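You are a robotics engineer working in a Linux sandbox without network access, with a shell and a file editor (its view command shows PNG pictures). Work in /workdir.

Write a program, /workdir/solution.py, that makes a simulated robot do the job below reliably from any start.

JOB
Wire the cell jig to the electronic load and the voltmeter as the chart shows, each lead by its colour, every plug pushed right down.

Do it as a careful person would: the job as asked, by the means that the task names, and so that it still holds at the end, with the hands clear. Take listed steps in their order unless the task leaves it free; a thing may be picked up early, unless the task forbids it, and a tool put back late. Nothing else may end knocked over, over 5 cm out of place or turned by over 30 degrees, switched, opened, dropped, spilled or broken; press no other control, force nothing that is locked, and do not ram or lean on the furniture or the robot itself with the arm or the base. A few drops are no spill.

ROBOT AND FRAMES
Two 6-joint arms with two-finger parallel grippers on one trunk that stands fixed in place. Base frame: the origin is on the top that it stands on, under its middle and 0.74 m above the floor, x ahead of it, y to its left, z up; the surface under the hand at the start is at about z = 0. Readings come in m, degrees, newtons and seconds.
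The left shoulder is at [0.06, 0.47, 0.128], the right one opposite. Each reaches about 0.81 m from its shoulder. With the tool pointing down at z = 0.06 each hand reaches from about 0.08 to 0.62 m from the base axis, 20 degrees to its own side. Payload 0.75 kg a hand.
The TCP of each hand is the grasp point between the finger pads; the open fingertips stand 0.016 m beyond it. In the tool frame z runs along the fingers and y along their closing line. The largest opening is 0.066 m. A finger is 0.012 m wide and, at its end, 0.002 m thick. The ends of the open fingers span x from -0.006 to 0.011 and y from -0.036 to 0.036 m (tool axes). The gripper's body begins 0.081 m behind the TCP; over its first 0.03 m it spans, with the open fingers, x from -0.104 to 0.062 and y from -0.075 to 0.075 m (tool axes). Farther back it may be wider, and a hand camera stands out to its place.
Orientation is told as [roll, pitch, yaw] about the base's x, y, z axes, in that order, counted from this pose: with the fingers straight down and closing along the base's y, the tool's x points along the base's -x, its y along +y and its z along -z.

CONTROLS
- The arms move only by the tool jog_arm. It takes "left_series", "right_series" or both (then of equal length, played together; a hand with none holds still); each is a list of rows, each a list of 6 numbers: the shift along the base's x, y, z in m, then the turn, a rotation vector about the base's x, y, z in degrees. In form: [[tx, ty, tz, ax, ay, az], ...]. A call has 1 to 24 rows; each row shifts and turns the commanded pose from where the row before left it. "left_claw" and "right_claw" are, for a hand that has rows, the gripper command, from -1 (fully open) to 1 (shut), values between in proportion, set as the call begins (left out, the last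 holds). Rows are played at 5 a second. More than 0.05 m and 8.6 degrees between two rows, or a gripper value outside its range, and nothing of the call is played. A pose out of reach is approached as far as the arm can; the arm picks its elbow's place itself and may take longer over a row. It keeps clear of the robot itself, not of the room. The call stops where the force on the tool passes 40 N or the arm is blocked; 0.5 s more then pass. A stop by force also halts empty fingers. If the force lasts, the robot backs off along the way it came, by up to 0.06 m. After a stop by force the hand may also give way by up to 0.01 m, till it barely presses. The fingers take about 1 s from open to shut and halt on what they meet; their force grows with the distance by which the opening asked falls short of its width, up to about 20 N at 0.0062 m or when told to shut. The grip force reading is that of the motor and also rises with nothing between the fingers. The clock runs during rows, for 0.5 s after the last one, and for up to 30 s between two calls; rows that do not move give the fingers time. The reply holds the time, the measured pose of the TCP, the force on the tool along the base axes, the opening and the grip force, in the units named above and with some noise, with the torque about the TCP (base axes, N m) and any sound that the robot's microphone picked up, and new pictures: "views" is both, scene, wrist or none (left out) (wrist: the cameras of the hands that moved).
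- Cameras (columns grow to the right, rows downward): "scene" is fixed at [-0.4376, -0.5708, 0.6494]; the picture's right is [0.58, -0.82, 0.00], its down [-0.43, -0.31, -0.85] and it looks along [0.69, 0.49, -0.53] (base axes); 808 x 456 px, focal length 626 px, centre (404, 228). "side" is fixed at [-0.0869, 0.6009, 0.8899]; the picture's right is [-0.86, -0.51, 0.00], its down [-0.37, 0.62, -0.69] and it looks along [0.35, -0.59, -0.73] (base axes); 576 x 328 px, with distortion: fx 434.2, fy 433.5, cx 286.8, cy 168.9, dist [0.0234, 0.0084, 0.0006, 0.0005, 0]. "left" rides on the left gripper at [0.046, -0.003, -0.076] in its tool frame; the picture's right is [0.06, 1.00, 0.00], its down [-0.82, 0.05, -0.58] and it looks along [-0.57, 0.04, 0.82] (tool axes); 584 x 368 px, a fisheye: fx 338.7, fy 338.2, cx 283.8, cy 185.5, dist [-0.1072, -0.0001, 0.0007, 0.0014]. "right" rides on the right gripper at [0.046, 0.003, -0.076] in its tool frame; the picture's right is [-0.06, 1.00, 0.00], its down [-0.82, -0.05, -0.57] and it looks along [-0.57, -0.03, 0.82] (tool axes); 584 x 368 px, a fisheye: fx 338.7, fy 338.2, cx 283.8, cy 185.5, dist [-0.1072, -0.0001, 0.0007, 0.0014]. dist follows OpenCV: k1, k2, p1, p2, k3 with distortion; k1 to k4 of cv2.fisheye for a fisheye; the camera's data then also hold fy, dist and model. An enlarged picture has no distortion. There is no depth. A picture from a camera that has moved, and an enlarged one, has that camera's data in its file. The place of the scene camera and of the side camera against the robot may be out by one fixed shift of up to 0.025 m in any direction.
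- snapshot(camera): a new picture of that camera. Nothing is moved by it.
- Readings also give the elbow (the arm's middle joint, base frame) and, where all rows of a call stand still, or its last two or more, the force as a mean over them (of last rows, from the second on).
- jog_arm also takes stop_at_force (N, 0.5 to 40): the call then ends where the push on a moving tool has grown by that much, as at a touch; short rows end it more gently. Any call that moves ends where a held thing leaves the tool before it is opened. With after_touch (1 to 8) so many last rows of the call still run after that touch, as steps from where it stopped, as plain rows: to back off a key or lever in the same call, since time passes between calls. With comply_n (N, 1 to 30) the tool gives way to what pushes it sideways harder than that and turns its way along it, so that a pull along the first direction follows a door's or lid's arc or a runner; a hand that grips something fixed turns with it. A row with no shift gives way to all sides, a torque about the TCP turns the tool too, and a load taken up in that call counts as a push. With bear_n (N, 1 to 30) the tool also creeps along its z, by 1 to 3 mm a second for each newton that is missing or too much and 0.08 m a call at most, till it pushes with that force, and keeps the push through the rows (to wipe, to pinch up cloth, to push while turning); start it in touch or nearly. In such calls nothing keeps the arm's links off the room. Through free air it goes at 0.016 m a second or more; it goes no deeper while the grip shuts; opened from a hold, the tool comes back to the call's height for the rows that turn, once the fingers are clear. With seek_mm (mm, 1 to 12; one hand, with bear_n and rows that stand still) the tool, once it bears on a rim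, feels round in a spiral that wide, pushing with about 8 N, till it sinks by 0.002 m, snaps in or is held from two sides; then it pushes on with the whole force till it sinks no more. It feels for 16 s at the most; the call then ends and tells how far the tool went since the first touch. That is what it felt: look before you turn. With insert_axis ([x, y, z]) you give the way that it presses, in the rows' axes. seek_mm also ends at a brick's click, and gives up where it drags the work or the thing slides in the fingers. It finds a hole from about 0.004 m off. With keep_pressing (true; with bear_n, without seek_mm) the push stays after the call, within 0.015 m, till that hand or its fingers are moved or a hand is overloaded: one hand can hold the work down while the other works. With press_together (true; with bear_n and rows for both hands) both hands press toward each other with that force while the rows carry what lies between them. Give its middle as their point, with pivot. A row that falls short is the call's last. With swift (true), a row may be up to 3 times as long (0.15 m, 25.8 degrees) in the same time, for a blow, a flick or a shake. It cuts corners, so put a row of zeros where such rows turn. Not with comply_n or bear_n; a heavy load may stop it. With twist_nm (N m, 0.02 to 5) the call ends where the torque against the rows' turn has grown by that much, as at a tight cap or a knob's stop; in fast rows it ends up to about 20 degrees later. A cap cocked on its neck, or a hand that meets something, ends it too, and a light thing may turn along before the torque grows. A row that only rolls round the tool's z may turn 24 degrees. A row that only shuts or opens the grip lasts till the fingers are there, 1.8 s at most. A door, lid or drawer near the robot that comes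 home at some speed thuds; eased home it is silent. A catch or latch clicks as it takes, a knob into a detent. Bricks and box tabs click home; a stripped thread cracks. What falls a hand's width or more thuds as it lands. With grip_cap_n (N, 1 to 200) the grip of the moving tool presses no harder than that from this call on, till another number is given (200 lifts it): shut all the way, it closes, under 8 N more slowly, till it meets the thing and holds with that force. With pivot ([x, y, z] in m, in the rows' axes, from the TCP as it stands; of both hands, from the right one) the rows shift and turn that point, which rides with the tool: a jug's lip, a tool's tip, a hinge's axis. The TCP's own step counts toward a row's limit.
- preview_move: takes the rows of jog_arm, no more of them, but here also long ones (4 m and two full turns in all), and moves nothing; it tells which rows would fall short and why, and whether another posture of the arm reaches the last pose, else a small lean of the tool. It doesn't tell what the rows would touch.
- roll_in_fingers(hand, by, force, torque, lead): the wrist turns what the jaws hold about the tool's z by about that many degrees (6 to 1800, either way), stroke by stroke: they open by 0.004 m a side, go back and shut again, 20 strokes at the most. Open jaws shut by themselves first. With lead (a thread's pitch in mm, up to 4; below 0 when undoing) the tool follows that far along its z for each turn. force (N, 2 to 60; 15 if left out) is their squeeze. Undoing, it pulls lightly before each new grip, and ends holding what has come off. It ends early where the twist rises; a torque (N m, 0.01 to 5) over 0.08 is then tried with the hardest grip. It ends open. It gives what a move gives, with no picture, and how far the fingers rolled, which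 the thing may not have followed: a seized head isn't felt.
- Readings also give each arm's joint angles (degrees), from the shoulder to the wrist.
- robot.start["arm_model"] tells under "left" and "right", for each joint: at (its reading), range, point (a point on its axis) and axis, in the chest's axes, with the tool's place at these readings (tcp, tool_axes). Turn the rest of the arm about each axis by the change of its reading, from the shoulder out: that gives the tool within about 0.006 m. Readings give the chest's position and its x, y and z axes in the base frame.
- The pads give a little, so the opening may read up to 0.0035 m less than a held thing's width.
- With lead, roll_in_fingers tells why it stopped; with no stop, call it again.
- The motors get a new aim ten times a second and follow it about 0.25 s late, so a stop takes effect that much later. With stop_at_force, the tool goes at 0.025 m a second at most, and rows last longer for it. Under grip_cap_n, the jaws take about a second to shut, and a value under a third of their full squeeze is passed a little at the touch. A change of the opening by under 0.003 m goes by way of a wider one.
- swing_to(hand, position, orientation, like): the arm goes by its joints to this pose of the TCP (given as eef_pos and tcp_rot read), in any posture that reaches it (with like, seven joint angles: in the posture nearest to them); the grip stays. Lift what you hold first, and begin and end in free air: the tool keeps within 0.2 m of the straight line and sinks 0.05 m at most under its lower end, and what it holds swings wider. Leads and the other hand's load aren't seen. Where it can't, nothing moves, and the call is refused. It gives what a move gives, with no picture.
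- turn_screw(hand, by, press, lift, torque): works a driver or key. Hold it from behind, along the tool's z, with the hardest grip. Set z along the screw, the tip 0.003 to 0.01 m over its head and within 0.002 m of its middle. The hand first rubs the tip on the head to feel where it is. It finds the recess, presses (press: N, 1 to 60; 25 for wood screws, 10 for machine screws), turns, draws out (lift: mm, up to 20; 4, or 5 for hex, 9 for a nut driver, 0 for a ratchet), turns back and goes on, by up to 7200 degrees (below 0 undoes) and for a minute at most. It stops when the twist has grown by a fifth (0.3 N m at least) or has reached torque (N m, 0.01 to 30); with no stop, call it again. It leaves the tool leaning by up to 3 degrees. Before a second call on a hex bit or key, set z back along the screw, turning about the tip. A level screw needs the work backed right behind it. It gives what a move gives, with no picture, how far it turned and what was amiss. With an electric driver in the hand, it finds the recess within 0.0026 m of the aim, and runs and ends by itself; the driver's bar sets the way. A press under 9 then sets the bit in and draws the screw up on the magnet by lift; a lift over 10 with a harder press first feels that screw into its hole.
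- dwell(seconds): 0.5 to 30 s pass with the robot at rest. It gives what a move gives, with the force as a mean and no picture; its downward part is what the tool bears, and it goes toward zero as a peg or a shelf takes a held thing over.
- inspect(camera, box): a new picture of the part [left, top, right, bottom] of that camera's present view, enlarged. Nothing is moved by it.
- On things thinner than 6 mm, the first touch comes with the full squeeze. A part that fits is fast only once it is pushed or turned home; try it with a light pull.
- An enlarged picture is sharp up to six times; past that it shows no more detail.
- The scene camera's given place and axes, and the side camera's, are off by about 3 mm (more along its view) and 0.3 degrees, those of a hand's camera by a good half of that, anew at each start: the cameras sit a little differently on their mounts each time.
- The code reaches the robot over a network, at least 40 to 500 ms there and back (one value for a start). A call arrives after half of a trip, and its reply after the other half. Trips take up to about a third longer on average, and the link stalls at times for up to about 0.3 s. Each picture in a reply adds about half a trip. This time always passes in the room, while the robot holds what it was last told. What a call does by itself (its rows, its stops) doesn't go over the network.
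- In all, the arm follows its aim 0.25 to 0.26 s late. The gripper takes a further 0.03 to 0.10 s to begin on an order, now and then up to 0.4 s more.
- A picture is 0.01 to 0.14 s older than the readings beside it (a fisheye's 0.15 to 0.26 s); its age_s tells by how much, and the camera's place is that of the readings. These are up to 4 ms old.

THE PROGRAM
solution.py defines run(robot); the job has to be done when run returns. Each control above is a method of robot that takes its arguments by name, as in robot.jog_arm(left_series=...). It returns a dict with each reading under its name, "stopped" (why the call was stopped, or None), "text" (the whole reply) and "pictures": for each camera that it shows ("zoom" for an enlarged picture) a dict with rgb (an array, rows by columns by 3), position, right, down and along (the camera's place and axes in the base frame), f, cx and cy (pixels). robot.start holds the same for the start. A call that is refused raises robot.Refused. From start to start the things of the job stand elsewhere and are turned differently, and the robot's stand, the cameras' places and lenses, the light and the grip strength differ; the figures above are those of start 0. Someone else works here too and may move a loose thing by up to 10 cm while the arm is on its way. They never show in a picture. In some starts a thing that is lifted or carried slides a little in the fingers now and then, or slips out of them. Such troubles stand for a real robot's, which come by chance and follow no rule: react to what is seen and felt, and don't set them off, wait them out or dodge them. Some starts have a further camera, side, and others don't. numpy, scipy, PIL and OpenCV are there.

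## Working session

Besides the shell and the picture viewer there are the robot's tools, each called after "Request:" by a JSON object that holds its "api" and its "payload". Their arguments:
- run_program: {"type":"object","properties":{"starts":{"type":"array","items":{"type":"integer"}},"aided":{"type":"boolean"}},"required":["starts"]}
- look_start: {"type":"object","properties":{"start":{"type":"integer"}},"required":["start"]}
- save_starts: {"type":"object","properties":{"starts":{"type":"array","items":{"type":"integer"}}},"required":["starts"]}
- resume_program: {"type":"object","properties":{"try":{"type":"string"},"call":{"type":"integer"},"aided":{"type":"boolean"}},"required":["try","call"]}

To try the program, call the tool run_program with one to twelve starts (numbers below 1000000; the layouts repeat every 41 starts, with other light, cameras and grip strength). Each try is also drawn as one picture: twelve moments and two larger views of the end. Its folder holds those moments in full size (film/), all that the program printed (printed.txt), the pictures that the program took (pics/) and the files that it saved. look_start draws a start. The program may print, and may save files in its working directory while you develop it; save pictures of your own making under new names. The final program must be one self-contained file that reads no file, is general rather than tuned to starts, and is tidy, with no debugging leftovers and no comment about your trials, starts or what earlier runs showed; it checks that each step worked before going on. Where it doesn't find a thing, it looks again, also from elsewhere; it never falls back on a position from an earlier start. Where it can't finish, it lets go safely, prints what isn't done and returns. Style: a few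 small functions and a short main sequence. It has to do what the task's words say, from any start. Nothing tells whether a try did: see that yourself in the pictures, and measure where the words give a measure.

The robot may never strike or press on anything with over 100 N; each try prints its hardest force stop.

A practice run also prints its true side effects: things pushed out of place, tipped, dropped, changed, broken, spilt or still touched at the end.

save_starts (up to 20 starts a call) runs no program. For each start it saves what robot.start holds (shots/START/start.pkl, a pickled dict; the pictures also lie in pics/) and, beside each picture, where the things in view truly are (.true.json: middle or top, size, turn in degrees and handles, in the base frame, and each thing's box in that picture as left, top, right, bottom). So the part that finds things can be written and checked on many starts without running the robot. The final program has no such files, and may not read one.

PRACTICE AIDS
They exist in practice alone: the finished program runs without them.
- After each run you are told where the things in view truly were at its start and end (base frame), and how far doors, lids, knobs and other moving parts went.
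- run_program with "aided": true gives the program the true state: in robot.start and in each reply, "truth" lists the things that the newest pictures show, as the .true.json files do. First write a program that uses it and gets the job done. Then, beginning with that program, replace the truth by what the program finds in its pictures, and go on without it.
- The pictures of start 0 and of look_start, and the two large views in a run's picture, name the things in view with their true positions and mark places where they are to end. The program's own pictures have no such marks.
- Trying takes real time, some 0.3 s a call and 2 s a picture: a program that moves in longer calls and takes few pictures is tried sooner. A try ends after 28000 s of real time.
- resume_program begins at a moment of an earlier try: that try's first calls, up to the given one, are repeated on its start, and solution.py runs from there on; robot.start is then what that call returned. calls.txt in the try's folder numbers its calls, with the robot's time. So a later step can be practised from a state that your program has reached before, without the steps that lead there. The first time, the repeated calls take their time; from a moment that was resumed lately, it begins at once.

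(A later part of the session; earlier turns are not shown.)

```bash
cd /workdir && python -c "import solution; print('ok')" && awk 'length>120' solution.py | head && diff dev/final_045.py solution.py; wc -l solution.py
```

```text
ok
1068a1069,1073
>     def gap(self):
>         """How high the plug's body stands over the box."""
>         return self.tip[2] + PIN_LENGTH
> 
>     @property
1162,1163c1167,1168
<             return self.snapped and self.tip[2] + PIN_LENGTH < 0.0009
<         return self.tip[2] + PIN_LENGTH < 0.0005
---
>             return self.snapped and self.gap < 0.0009
>         return self.gap < 0.0005
1200,1202c1205,1210
<     def push_home(self):
<         """Push the plug right down, with a fresh grip if need be; tells whether that worked."""
<         for _ in range(2):
---
>     def seat(self):
>         """Push the plug right down, with a fresh grip if need be.
> 
>         One that stops well short, or short twice, may have a cable caught under it, so it comes out again if it will.
>         """
>         for telling_gap in (0.0013, 0, np.inf, np.inf):
1206c1214
<                     return True
---
>                     return
1208,1218c1216,1221
<         return False
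< 
<     def seat(self):
<         """A plug that does not go home may have a cable caught under it, so it comes out again if it will."""
<         if self.push_home():
<             return
<         self.socket.jams += 1
<         if self.socket.jams <= 3:
<             self.pull_out()
<         if not (self.entered and self.push_home()):
<             raise Setback(f"the plug did not go home in {self.socket}")
---
>             if self.gap > telling_gap and self.socket.jams < 3:
>                 self.socket.jams += 1
>                 self.pull_out()
>                 if not self.entered:
>                     break
>         raise Setback(f"the plug did not go home in {self.socket}")
1316 solution.py
```

Request:
{"api": "run_program", "payload": {"starts": [10284,10285,10286,10287,10288,10289,10290,10252,10253,10254,10255,10256]}}

```text
start 10284: the program ran to its end; ended at 607 s after 470 calls; force stops 0; side effects: none; picture: runs/047_start10284/film.png
truly, at the start (base frame, m): red test lead middle [0.22, 0.014, 0.003]; red banana plug middle [0.26, 0.234, 0.007], turned -108.0 degrees; red banana plug middle [0.18, -0.206, 0.007], turned -109.0 degrees; black test lead middle [0.335, -0.001, 0.003]; black banana plug middle [0.33, 0.222, 0.007], turned -96.0 degrees; black banana plug middle [0.339, -0.225, 0.007], turned -97.0 degrees; yellow test lead middle [0.256, -0.112, 0.003]; yellow banana plug middle [0.275, 0.111, 0.007], turned -102.0 degrees; yellow banana plug middle [0.236, -0.334, 0.007], turned -103.0 degrees; blue test lead middle [0.302, -0.036, 0.003]; blue banana plug middle [0.298, 0.187, 0.007], turned -97.0 degrees; blue banana plug middle [0.305, -0.26, 0.007], turned -98.0 degrees; electronic load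 middle [0.435, 0.195, 0.023], turned -89.0 degrees; bench voltmeter middle [0.437, -0.252, 0.02], turned -94.0 degrees; cell test jig middle [0.442, -0.025, 0.029], turned -90.0 degrees; wiring chart middle [0.627, 0.091, 0.133], turned -88.0 degrees
truly, at the end (base frame, m): red test lead middle [0.391, 0.132, 0.054]; red banana plug middle [0.393, 0.219, 0.058], turned -173.0 degrees; red banana plug middle [0.4, 0.041, 0.046], turned -8.0 degrees; black test lead middle [0.435, 0.031, 0.139]; black banana plug middle [0.394, 0.169, 0.058], turned -173.0 degrees; black banana plug middle [0.4, -0.091, 0.046], turned -4.0 degrees; yellow test lead middle [0.42, -0.149, 0.141]; yellow banana plug middle [0.4, -0.003, 0.046], turned 162.0 degrees; yellow banana plug middle [0.393, -0.274, 0.052], turned -14.0 degrees; blue test lead middle [0.434, -0.144, 0.155]; blue banana plug middle [0.4, -0.047, 0.046], turned 166.0 degrees; blue banana plug middle [0.397, -0.224, 0.052], turned -14.0 degrees; green terminal plug middle [0.325, 0.433, 0.019], turned -90.0 degrees; silver knob middle [0.26, 0.473, 0.014], turned 90.0 degrees; cell sensing card middle [0.383, 0.433, 0.026], turned -90.0 degrees; yellow blade fuse middle [0.325, 0.513, 0.018], turned -90.0 degrees
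Setback: lost sight of the yellow plug.

start 10285: the program ran to its end; ended at 559 s after 425 calls; force stops 0; side effects: none; picture: runs/047_start10285/film.png
truly, at the start (base frame, m): red test lead middle [0.203, 0.041, 0.003]; red banana plug middle [0.196, 0.264, 0.007], turned -96.0 degrees; red banana plug middle [0.209, -0.182, 0.007], turned -97.0 degrees; black test lead middle [0.278, 0.134, 0.003]; black banana plug middle [0.271, 0.357, 0.007], turned -95.0 degrees; black banana plug middle [0.286, -0.09, 0.007], turned -96.0 degrees; yellow test lead middle [0.124, -0.031, 0.003]; yellow banana plug middle [0.18, 0.185, 0.007], turned -112.0 degrees; yellow banana plug middle [0.069, -0.248, 0.007], turned -113.0 degrees; blue test lead middle [0.242, -0.048, 0.003]; blue banana plug middle [0.227, 0.174, 0.007], turned -94.0 degrees; blue banana plug middle [0.257, -0.272, 0.007], turned -95.0 degrees; cell test jig middle [0.392, 0.025, 0.029], turned -90.0 degrees; bench voltmeter middle [0.382, -0.191, 0.02], turned -100.0 degrees; electronic load middle [0.381, 0.249, 0.023], turned -96.0 degrees; wiring chart middle [0.585, 0.036, 0.133], turned -90.0 degrees
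truly, at the end (base frame, m): red test lead middle [0.394, 0.162, 0.131]; red banana plug middle [0.342, 0.278, 0.058], turned -176.0 degrees; red banana plug middle [0.35, 0.093, 0.046], turned -3.0 degrees; black test lead middle [0.383, 0.101, 0.134]; black banana plug middle [0.336, 0.229, 0.058], turned -171.0 degrees; black banana plug middle [0.348, -0.039, 0.046], turned 4.0 degrees; yellow test lead middle [0.363, -0.094, 0.145]; yellow banana plug middle [0.349, 0.049, 0.046], turned 179.0 degrees; yellow banana plug middle [0.337, -0.208, 0.052], turned -11.0 degrees; blue test lead middle [0.38, -0.085, 0.158]; blue banana plug middle [0.349, 0.005, 0.046], turned 175.0 degrees; blue banana plug middle [0.345, -0.159, 0.052], turned -10.0 degrees; green terminal plug middle [0.275, 0.483, 0.019], turned -90.0 degrees; cell sensing card middle [0.333, 0.483, 0.026], turned -90.0 degrees; electronic load middle [0.381, 0.249, 0.023], turned -96.0 degrees; silver knob middle [0.21, 0.523, 0.014], turned 90.0 degrees

start 10286: the program ran to its end; ended at 506 s after 417 calls; force stops 0; side effects: none; picture: runs/047_start10286/film.png
truly, at the start (base frame, m): red test lead middle [0.166, -0.017, 0.003]; red banana plug middle [0.153, 0.206, 0.007], turned -94.0 degrees; red banana plug middle [0.178, -0.24, 0.007], turned -95.0 degrees; black test lead middle [0.241, -0.011, 0.003]; black banana plug middle [0.228, 0.212, 0.007], turned -94.0 degrees; black banana plug middle [0.254, -0.234, 0.007], turned -95.0 degrees; yellow test lead middle [0.099, 0.039, 0.003]; yellow banana plug middle [0.085, 0.262, 0.007], turned -94.0 degrees; yellow banana plug middle [0.113, -0.184, 0.007], turned -95.0 degrees; blue test lead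 middle [0.184, 0.158, 0.003]; blue banana plug middle [0.174, 0.381, 0.007], turned -95.0 degrees; blue banana plug middle [0.193, -0.066, 0.007], turned -96.0 degrees; cell test jig middle [0.342, 0.075, 0.029], turned -90.0 degrees; bench voltmeter middle [0.339, -0.118, 0.02], turned -98.0 degrees; wiring chart middle [0.524, 0.075, 0.133], turned -90.0 degrees; electronic load middle [0.327, 0.294, 0.023], turned -89.0 degrees
truly, at the end (base frame, m): red test lead middle [0.34, 0.211, 0.133]; red banana plug middle [0.285, 0.318, 0.058], turned -165.0 degrees; red banana plug middle [0.3, 0.141, 0.046], turned 23.0 degrees; black test lead middle [0.341, 0.143, 0.13]; black banana plug middle [0.286, 0.268, 0.058], turned -175.0 degrees; black banana plug middle [0.3, 0.009, 0.046], turned -17.0 degrees; yellow test lead middle [0.291, -0.023, 0.07]; yellow banana plug middle [0.3, 0.097, 0.046], turned -180.0 degrees; yellow banana plug middle [0.294, -0.137, 0.052], turned -1.0 degrees; blue test lead middle [0.319, 0.003, 0.079]; blue banana plug middle [0.3, 0.053, 0.046], turned 170.0 degrees; blue banana plug middle [0.301, -0.087, 0.052], turned -1.0 degrees; electronic load middle [0.327, 0.294, 0.023], turned -89.0 degrees; cell sensing card middle [0.283, 0.533, 0.026], turned -90.0 degrees; green terminal plug middle [0.225, 0.533, 0.019], turned -90.0 degrees; cell sensing card middle [0.345, 0.533, 0.026], turned 90.0 degrees

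start 10287: the program ran to its end; ended at 676 s after 403 calls; force stops 0; side effects: none; picture: runs/047_start10287/film.png
truly, at the start (base frame, m): red test lead middle [0.175, 0.118, 0.003]; red banana plug middle [0.188, 0.341, 0.007], turned -101.0 degrees; red banana plug middle [0.161, -0.105, 0.007], turned -102.0 degrees; black test lead middle [0.237, 0.029, 0.003]; black banana plug middle [0.229, 0.252, 0.007], turned -95.0 degrees; black banana plug middle [0.246, -0.194, 0.007], turned -96.0 degrees; yellow test lead middle [0.07, 0.019, 0.003]; yellow banana plug middle [0.064, 0.242, 0.007], turned -96.0 degrees; yellow banana plug middle [0.077, -0.204, 0.007], turned -97.0 degrees; blue test lead middle [0.216, -0.061, 0.003]; blue banana plug middle [0.186, 0.161, 0.007], turned -90.0 degrees; blue banana plug middle [0.245, -0.282, 0.007], turned -91.0 degrees; electronic load middle [0.325, 0.252, 0.023], turned -90.0 degrees; cell test jig middle [0.342, 0.025, 0.029], turned -90.0 degrees; bench voltmeter middle [0.344, -0.188, 0.02], turned -91.0 degrees; wiring chart middle [0.523, 0.032, 0.133], turned -90.0 degrees
truly, at the end (base frame, m): red test lead middle [0.338, 0.163, 0.131]; red banana plug middle [0.283, 0.277, 0.058], turned -173.0 degrees; red banana plug middle [0.3, 0.091, 0.046], turned 9.0 degrees; black test lead middle [0.338, 0.096, 0.132]; black banana plug middle [0.283, 0.227, 0.058], turned -178.0 degrees; black banana plug middle [0.3, -0.041, 0.046], turned -1.0 degrees; yellow test lead middle [0.333, -0.091, 0.141]; yellow banana plug middle [0.3, 0.047, 0.046], turned -179.0 degrees; yellow banana plug middle [0.302, -0.212, 0.052], turned 0.0 degrees; blue test lead middle [0.36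, -0.085, 0.131]; blue banana plug middle [0.3, 0.003, 0.046], turned 161.0 degrees; blue banana plug middle [0.302, -0.162, 0.052], turned -1.0 degrees; electronic load middle [0.325, 0.252, 0.023], turned -90.0 degrees; cell sensing card middle [0.283, 0.483, 0.026], turned -90.0 degrees; green terminal plug middle [0.225, 0.483, 0.019], turned -90.0 degrees; bench voltmeter middle [0.344, -0.188, 0.02], turned -91.0 degrees

start 10288: the program ran to its end; ended at 638 s after 479 calls; force stops 0; side effects: none; picture: runs/047_start10288/film.png
truly, at the start (base frame, m): red test lead middle [0.193, -0.051, 0.003]; red banana plug middle [0.166, 0.17, 0.007], turned -81.0 degrees; red banana plug middle [0.23, -0.272, 0.007], turned -135.0 degrees; black test lead middle [0.283, -0.142, 0.003]; black banana plug middle [0.284, 0.082, 0.007], turned -98.0 degrees; black banana plug middle [0.282, -0.365, 0.007], turned -99.0 degrees; yellow test lead middle [0.165, -0.05, 0.004]; yellow banana plug middle [0.218, 0.165, 0.007], turned -9.0 degrees; yellow banana plug middle [0.142, -0.269, 0.007], turned 175.0 degrees; blue test lead middle [0.216, -0.198, 0.003]; blue banana plug middle [0.236, 0.025, 0.007], turned -119.0 degrees; blue banana plug middle [0.197, -0.42, 0.007], turned -127.0 degrees; red clock module middle [0.395, 0.413, 0.016], turned 90.0 degrees; blue relay middle [0.333, 0.413, 0.024], turned -90.0 degrees; cell sensing card middle [0.395, 0.333, 0.026], turned 90.0 degrees; yellow blade fuse middle [0.275, 0.413, 0.018], turned -90.0 degrees
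truly, at the end (base frame, m): red test lead middle [0.389, 0.01, 0.142]; red banana plug middle [0.339, 0.122, 0.058], turned 180.0 degrees; red banana plug middle [0.35, -0.059, 0.046], turned -11.0 degrees; black test lead middle [0.383, -0.05, 0.138]; black banana plug middle [0.337, 0.072, 0.058], turned 179.0 degrees; black banana plug middle [0.35, -0.191, 0.046], turned -12.0 degrees; yellow test lead middle [0.364, -0.242, 0.145]; yellow banana plug middle [0.35, -0.103, 0.046], turned 170.0 degrees; yellow banana plug middle [0.337, -0.372, 0.052], turned -32.0 degrees; blue test lead middle [0.396, -0.247, 0.138]; blue banana plug middle [0.35, -0.147, 0.046], turned 178.0 degrees; blue banana plug middle [0.334, -0.322, 0.052], turned -17.0 degrees; green terminal plug middle [0.275, 0.333, 0.019], turned -90.0 degrees; silver knob middle [0.21, 0.373, 0.014], turned 90.0 degrees; cell sensing card middle [0.333, 0.333, 0.026], turned -90.0 degrees; yellow blade fuse middle [0.275, 0.413, 0.018], turned -90.0 degrees
Setback: no grip on the black cable.

start 10289: the program ran to its end; ended at 540 s after 413 calls; force stops 0; side effects: none; picture: runs/047_start10289/film.png
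truly, at the start (base frame, m): red test lead middle [0.299, 0.059, 0.003]; red banana plug middle [0.346, 0.276, 0.007], turned 110.0 degrees; red banana plug middle [0.247, -0.156, 0.007], turned 82.0 degrees; black test lead middle [0.335, -0.07, 0.003]; black banana plug middle [0.335, 0.153, 0.007], turned -171.0 degrees; black banana plug middle [0.335, -0.293, 0.007], turned -105.0 degrees; yellow test lead middle [0.194, -0.124, 0.003]; yellow banana plug middle [0.223, 0.098, 0.007], turned -105.0 degrees; yellow banana plug middle [0.166, -0.345, 0.007], turned -106.0 degrees; blue test lead middle [0.292, -0.052, 0.004]; blue banana plug middle [0.285, 0.167, 0.007], turned -62.0 degrees; blue banana plug middle [0.298, -0.272, 0.007], turned 178.0 degrees; electronic load middle [0.434, 0.13, 0.023], turned -94.0 degrees; cell test jig middle [0.442, -0.075, 0.029], turned -90.0 degrees; bench voltmeter middle [0.423, -0.296, 0.02], turned -89.0 degrees; wiring chart middle [0.624, -0.075, 0.133], turned -90.0 degrees
truly, at the end (base frame, m): red test lead middle [0.449, 0.044, 0.119]; red banana plug middle [0.394, 0.158, 0.058], turned 172.0 degrees; red banana plug middle [0.4, -0.009, 0.046], turned -23.0 degrees; black test lead middle [0.449, -0.019, 0.125]; black banana plug middle [0.391, 0.108, 0.058], turned 177.0 degrees; black banana plug middle [0.4, -0.141, 0.046], turned -2.0 degrees; yellow test lead middle [0.411, -0.2, 0.142]; yellow banana plug middle [0.4, -0.053, 0.046], turned 157.0 degrees; yellow banana plug middle [0.382, -0.322, 0.052], turned -7.0 degrees; blue test lead middle [0.423, -0.195, 0.155]; blue banana plug middle [0.4, -0.097, 0.046], turned 153.0 degrees; blue banana plug middle [0.381, -0.272, 0.052], turned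 -17.0 degrees; silver knob middle [0.26, 0.423, 0.014], turned 90.0 degrees; green terminal plug middle [0.325, 0.383, 0.019], turned -90.0 degrees; cell sensing card middle [0.383, 0.383, 0.026], turned -90.0 degrees; yellow blade fuse middle [0.325, 0.463, 0.018], turned -90.0 degrees

start 10290: the program ran to its end; ended at 532 s after 427 calls; force stops 0; side effects: none; picture: runs/047_start10290/film.png
truly, at the start (base frame, m): red test lead middle [0.254, -0.009, 0.003]; red banana plug middle [0.256, 0.214, 0.007], turned -98.0 degrees; red banana plug middle [0.252, -0.232, 0.007], turned -99.0 degrees; black test lead middle [0.309, 0.04, 0.004]; black banana plug middle [0.296, 0.263, 0.007], turned -57.0 degrees; black banana plug middle [0.29, -0.181, 0.007], turned 114.0 degrees; yellow test lead middle [0.174, 0.036, 0.003]; yellow banana plug middle [0.162, 0.259, 0.007], turned -94.0 degrees; yellow banana plug middle [0.185, -0.187, 0.007], turned -95.0 degrees; blue test lead middle [0.312, -0.09, 0.003]; blue banana plug middle [0.287, 0.13, 0.007], turned 170.0 degrees; blue banana plug middle [0.341, -0.311, 0.007], turned 138.0 degrees; electronic load middle [0.437, 0.176, 0.023], turned -84.0 degrees; cell test jig middle [0.442, -0.025, 0.029], turned -90.0 degrees; bench voltmeter middle [0.443, -0.228, 0.02], turned -86.0 degrees; wiring chart middle [0.629, -0.005, 0.133], turned -90.0 degrees
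truly, at the end (base frame, m): red test lead middle [0.446, 0.088, 0.132]; red banana plug middle [0.393, 0.197, 0.058], turned -174.0 degrees; red banana plug middle [0.4, 0.041, 0.046], turned -4.0 degrees; black test lead middle [0.449, 0.03, 0.136]; black banana plug middle [0.398, 0.147, 0.058], turned -179.0 degrees; black banana plug middle [0.4, -0.091, 0.046], turned 2.0 degrees; yellow test lead middle [0.433, -0.135, 0.144]; yellow banana plug middle [0.4, -0.003, 0.046], turned 166.0 degrees; yellow banana plug middle [0.403, -0.256, 0.052], turned -2.0 degrees; blue test lead middle [0.454, -0.13, 0.141]; blue banana plug middle [0.4, -0.047, 0.046], turned 162.0 degrees; blue banana plug middle [0.4, -0.206, 0.052], turned 2.0 degrees; green terminal plug middle [0.325, 0.433, 0.019], turned -90.0 degrees; silver knob middle [0.26, 0.473, 0.014], turned 90.0 degrees; cell sensing card middle [0.383, 0.433, 0.026], turned -90.0 degrees; yellow blade fuse middle [0.325, 0.513, 0.018], turned -90.0 degrees

start 10252: the program ran to its end; ended at 743 s after 526 calls; force stops 2, the hardest at 42 N; side effects: none; picture: runs/047_start10252/film.png
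truly, at the start (base frame, m): red test lead middle [0.212, -0.176, 0.003]; red banana plug middle [0.215, 0.047, 0.007], turned -98.0 degrees; red banana plug middle [0.209, -0.4, 0.007], turned -99.0 degrees; black test lead middle [0.285, -0.12, 0.003]; black banana plug middle [0.285, 0.103, 0.007], turned -104.0 degrees; black banana plug middle [0.285, -0.343, 0.007], turned -105.0 degrees; yellow test lead middle [0.132, -0.089, 0.003]; yellow banana plug middle [0.167, 0.132, 0.007], turned -106.0 degrees; yellow banana plug middle [0.098, -0.31, 0.007], turned -107.0 degrees; blue test lead middle [0.243, -0.168, 0.003]; blue banana plug middle [0.246, 0.055, 0.007], turned -98.0 degrees; blue banana plug middle [0.24, -0.392, 0.007], turned -99.0 degrees; red clock module middle [0.395, 0.413, 0.016], turned 90.0 degrees; blue relay middle [0.333, 0.413, 0.024], turned -90.0 degrees; cell sensing card middle [0.395, 0.333, 0.026], turned 90.0 degrees; yellow blade fuse middle [0.275, 0.413, 0.018], turned -90.0 degrees
truly, at the end (base frame, m): red test lead middle [0.356, 0.019, 0.058]; red banana plug middle [0.348, 0.119, 0.058], turned 176.0 degrees; red banana plug middle [0.35, -0.059, 0.046], turned -17.0 degrees; black test lead middle [0.377, -0.061, 0.147]; black banana plug middle [0.35, 0.069, 0.058], turned 176.0 degrees; black banana plug middle [0.35, -0.191, 0.046], turned -11.0 degrees; yellow test lead middle [0.343, -0.246, 0.093]; yellow banana plug middle [0.35, -0.103, 0.046], turned 156.0 degrees; yellow banana plug middle [0.338, -0.34, 0.052], turned -17.0 degrees; blue test lead middle [0.377, -0.229, 0.162]; blue banana plug middle [0.35, -0.147, 0.046], turned 152.0 degrees; blue banana plug middle [0.348, -0.291, 0.052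], turned -12.0 degrees; green terminal plug middle [0.275, 0.333, 0.019], turned -90.0 degrees; silver knob middle [0.21, 0.373, 0.014], turned 90.0 degrees; cell sensing card middle [0.333, 0.333, 0.026], turned -90.0 degrees; yellow blade fuse middle [0.275, 0.413, 0.018], turned -90.0 degrees
Setback: the right arm did not get where it was sent.
Setback: the right arm did not get where it was sent.

start 10253: the program ran to its end; ended at 501 s after 420 calls; force stops 0; side effects: none; picture: runs/047_start10253/film.png
truly, at the start (base frame, m): red test lead middle [0.175, 0.109, 0.003]; red banana plug middle [0.173, 0.332, 0.007], turned -97.0 degrees; red banana plug middle [0.177, -0.115, 0.007], turned -98.0 degrees; black test lead middle [0.293, 0.046, 0.003]; black banana plug middle [0.292, 0.269, 0.007], turned -97.0 degrees; black banana plug middle [0.295, -0.178, 0.007], turned -98.0 degrees; yellow test lead middle [0.157, -0.057, 0.003]; yellow banana plug middle [0.141, 0.165, 0.007], turned -93.0 degrees; yellow banana plug middle [0.173, -0.28, 0.007], turned -94.0 degrees; blue test lead middle [0.243, 0.081, 0.003]; blue banana plug middle [0.235, 0.304, 0.007], turned -95.0 degrees; blue banana plug middle [0.251, -0.143, 0.007], turned -96.0 degrees; bench voltmeter middle [0.39, -0.171, 0.02], turned -91.0 degrees; cell test jig middle [0.392, 0.025, 0.029], turned -90.0 degrees; electronic load middle [0.392, 0.226, 0.023], turned -87.0 degrees; wiring chart middle [0.577, 0.067, 0.133], turned -90.0 degrees
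truly, at the end (base frame, m): red test lead middle [0.34, 0.19, 0.072]; red banana plug middle [0.348, 0.248, 0.058], turned -180.0 degrees; red banana plug middle [0.35, 0.091, 0.046], turned 3.0 degrees; black test lead middle [0.388, 0.082, 0.146]; black banana plug middle [0.351, 0.199, 0.058], turned -179.0 degrees; black banana plug middle [0.35, -0.041, 0.046], turned -4.0 degrees; yellow test lead middle [0.388, -0.088, 0.135]; yellow banana plug middle [0.35, 0.047, 0.046], turned -180.0 degrees; yellow banana plug middle [0.348, -0.195, 0.052], turned -5.0 degrees; blue test lead middle [0.398, -0.066, 0.143]; blue banana plug middle [0.35, 0.003, 0.046], turned 171.0 degrees; blue banana plug middle [0.349, -0.146, 0.052], turned -9.0 degrees; green terminal plug middle [0.275, 0.483, 0.019], turned -90.0 degrees; cell sensing card middle [0.333, 0.483, 0.026], turned -90.0 degrees; silver knob middle [0.21, 0.523, 0.014], turned 90.0 degrees; electronic load middle [0.392, 0.226, 0.023], turned -87.0 degrees

start 10254: the program ran to its end; ended at 534 s after 411 calls; force stops 0; side effects: none; picture: runs/047_start10254/film.png
truly, at the start (base frame, m): red test lead middle [0.14, 0.026, 0.003]; red banana plug middle [0.2, 0.24, 0.007], turned -122.0 degrees; red banana plug middle [0.062, -0.183, 0.007], turned -129.0 degrees; black test lead middle [0.235, -0.086, 0.003]; black banana plug middle [0.227, 0.137, 0.007], turned -95.0 degrees; black banana plug middle [0.243, -0.309, 0.007], turned -96.0 degrees; yellow test lead middle [0.071, -0.115, 0.003]; yellow banana plug middle [0.022, 0.103, 0.007], turned -81.0 degrees; yellow banana plug middle [0.119, -0.333, 0.007], turned -86.0 degrees; blue test lead middle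 [0.183, -0.138, 0.003]; blue banana plug middle [0.174, 0.085, 0.007], turned -95.0 degrees; blue banana plug middle [0.193, -0.361, 0.007], turned -94.0 degrees; electronic load middle [0.335, 0.153, 0.023], turned -88.0 degrees; cell test jig middle [0.342, -0.075, 0.029], turned -90.0 degrees; wiring chart middle [0.524, -0.075, 0.133], turned -90.0 degrees; bench voltmeter middle [0.34, -0.273, 0.02], turned -89.0 degrees
truly, at the end (base frame, m): red test lead middle [0.334, 0.061, 0.146]; red banana plug middle [0.292, 0.176, 0.058], turned 175.0 degrees; red banana plug middle [0.3, -0.009, 0.046], turned 2.0 degrees; black test lead middle [0.33, 0.0, 0.142]; black banana plug middle [0.294, 0.126, 0.058], turned 175.0 degrees; black banana plug middle [0.3, -0.141, 0.046], turned 3.0 degrees; yellow test lead middle [0.297, -0.156, 0.084]; yellow banana plug middle [0.3, -0.053, 0.046], turned -178.0 degrees; yellow banana plug middle [0.298, -0.299, 0.052], turned -8.0 degrees; blue test lead middle [0.333, -0.184, 0.158]; blue banana plug middle [0.3, -0.097, 0.046], turned 156.0 degrees; blue banana plug middle [0.297, -0.249, 0.052], turned -2.0 degrees; cell sensing card middle [0.283, 0.383, 0.026], turned -90.0 degrees; green terminal plug middle [0.225, 0.383, 0.019], turned -90.0 degrees; cell sensing card middle [0.345, 0.383, 0.026], turned 90.0 degrees; silver knob middle [0.16, 0.423, 0.014], turned 90.0 degrees

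start 10255: the program ran to its end; ended at 611 s after 483 calls; force stops 0; side effects: none; picture: runs/047_start10255/film.png
truly, at the start (base frame, m): red test lead middle [0.175, 0.17, 0.003]; red banana plug middle [0.179, 0.393, 0.007], turned -98.0 degrees; red banana plug middle [0.172, -0.053, 0.007], turned -98.0 degrees; black test lead middle [0.226, 0.068, 0.004]; black banana plug middle [0.237, 0.29, 0.007], turned -62.0 degrees; black banana plug middle [0.179, -0.15, 0.007], turned 111.0 degrees; yellow test lead middle [0.109, -0.054, 0.003]; yellow banana plug middle [0.068, 0.166, 0.007], turned -87.0 degrees; yellow banana plug middle [0.15, -0.274, 0.007], turned -88.0 degrees; blue test lead middle [0.227, -0.064, 0.003]; blue banana plug middle [0.197, 0.157, 0.007], turned -145.0 degrees; blue banana plug middle [0.261, -0.284, 0.007], turned -158.0 degrees; bench voltmeter middle [0.328, -0.176, 0.02], turned -89.0 degrees; electronic load middle [0.333, 0.247, 0.023], turned -92.0 degrees; cell test jig middle [0.342, 0.025, 0.029], turned -90.0 degrees; wiring chart middle [0.524, 0.025, 0.133], turned -90.0 degrees
truly, at the end (base frame, m): red test lead middle [0.335, 0.163, 0.153]; red banana plug middle [0.292, 0.274, 0.058], turned -171.0 degrees; red banana plug middle [0.3, 0.091, 0.046], turned 3.0 degrees; black test lead middle [0.341, 0.086, 0.131]; black banana plug middle [0.291, 0.224, 0.058], turned -177.0 degrees; black banana plug middle [0.3, -0.041, 0.046], turned 3.0 degrees; yellow test lead middle [0.338, -0.085, 0.135]; yellow banana plug middle [0.3, 0.047, 0.046], turned -177.0 degrees; yellow banana plug middle [0.287, -0.202, 0.052], turned 0.0 degrees; blue test lead middle [0.356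, -0.084, 0.119]; blue banana plug middle [0.3, 0.003, 0.046], turned 163.0 degrees; blue banana plug middle [0.286, -0.152, 0.052], turned -11.0 degrees; cell sensing card middle [0.283, 0.483, 0.026], turned -90.0 degrees; electronic load middle [0.333, 0.247, 0.023], turned -92.0 degrees; green terminal plug middle [0.225, 0.483, 0.019], turned -90.0 degrees; cell sensing card middle [0.345, 0.483, 0.026], turned 90.0 degrees
Setback: the fingers did not get round the black plug.

start 10256: the program ran to its end; ended at 712 s after 432 calls; force stops 0; side effects: none; picture: runs/047_start10256/film.png
truly, at the start (base frame, m): red test lead middle [0.261, 0.17, 0.003]; red banana plug middle [0.284, 0.392, 0.007], turned -103.0 degrees; red banana plug middle [0.238, -0.053, 0.007], turned -103.0 degrees; black test lead middle [0.3, 0.069, 0.003]; black banana plug middle [0.259, 0.287, 0.007], turned 140.0 degrees; black banana plug middle [0.34, -0.15, 0.007], turned 143.0 degrees; yellow test lead middle [0.183, -0.051, 0.003]; yellow banana plug middle [0.224, 0.169, 0.007], turned -108.0 degrees; yellow banana plug middle [0.142, -0.271, 0.007], turned -109.0 degrees; blue test lead middle [0.301, -0.026, 0.004]; blue banana plug middle [0.337, 0.187, 0.007], turned 103.0 degrees; blue banana plug middle [0.325, -0.245, 0.007], turned -46.0 degrees; bench voltmeter middle [0.435, -0.197, 0.02], turned -89.0 degrees; cell test jig middle [0.442, 0.025, 0.029], turned -90.0 degrees; electronic load middle [0.445, 0.22, 0.023], turned -91.0 degrees; wiring chart middle [0.627, -0.011, 0.133], turned -90.0 degrees
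truly, at the end (base frame, m): red test lead middle [0.44, 0.171, 0.16]; red banana plug middle [0.404, 0.246, 0.058], turned -180.0 degrees; red banana plug middle [0.4, 0.091, 0.046], turned 8.0 degrees; black test lead middle [0.442, 0.066, 0.143]; black banana plug middle [0.403, 0.196, 0.058], turned -180.0 degrees; black banana plug middle [0.4, -0.041, 0.046], turned 14.0 degrees; yellow test lead middle [0.421, -0.099, 0.141]; yellow banana plug middle [0.4, 0.047, 0.046], turned -180.0 degrees; yellow banana plug middle [0.394, -0.222, 0.052], turned 5.0 degrees; blue test lead middle [0.44, -0.092, 0.149]; blue banana plug middle [0.4, 0.003, 0.046], turned -180.0 degrees; blue banana plug middle [0.393, -0.172, 0.052], turned 5.0 degrees; green terminal plug middle [0.325, 0.483, 0.019], turned -90.0 degrees; silver knob middle [0.26, 0.523, 0.014], turned 90.0 degrees; cell sensing card middle [0.383, 0.483, 0.026], turned -90.0 degrees; yellow blade fuse middle [0.325, 0.563, 0.018], turned -90.0 degrees
```

```bash
cd /workdir && ls runs/047_start10252 && cat runs/047_start10252/printed.txt && grep -n -i -E "stop|force|block" runs/047_start10252/calls.txt | grep -v -i "stop_at_force" | head -20; head -5 runs/047_start10252/calls.txt; ls runs/047_start10252/pics | wc -l
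```

```text
calls.txt
film
film.png
pics
printed.txt
solution.py
Setback: the right arm did not get where it was sent.
Setback: the right arm did not get where it was sent.
1 2.3 s jog_arm
2 4.0 s jog_arm
3 6.0 s jog_arm
4 6.2 s inspect
5 8.6 s jog_arm
364
```

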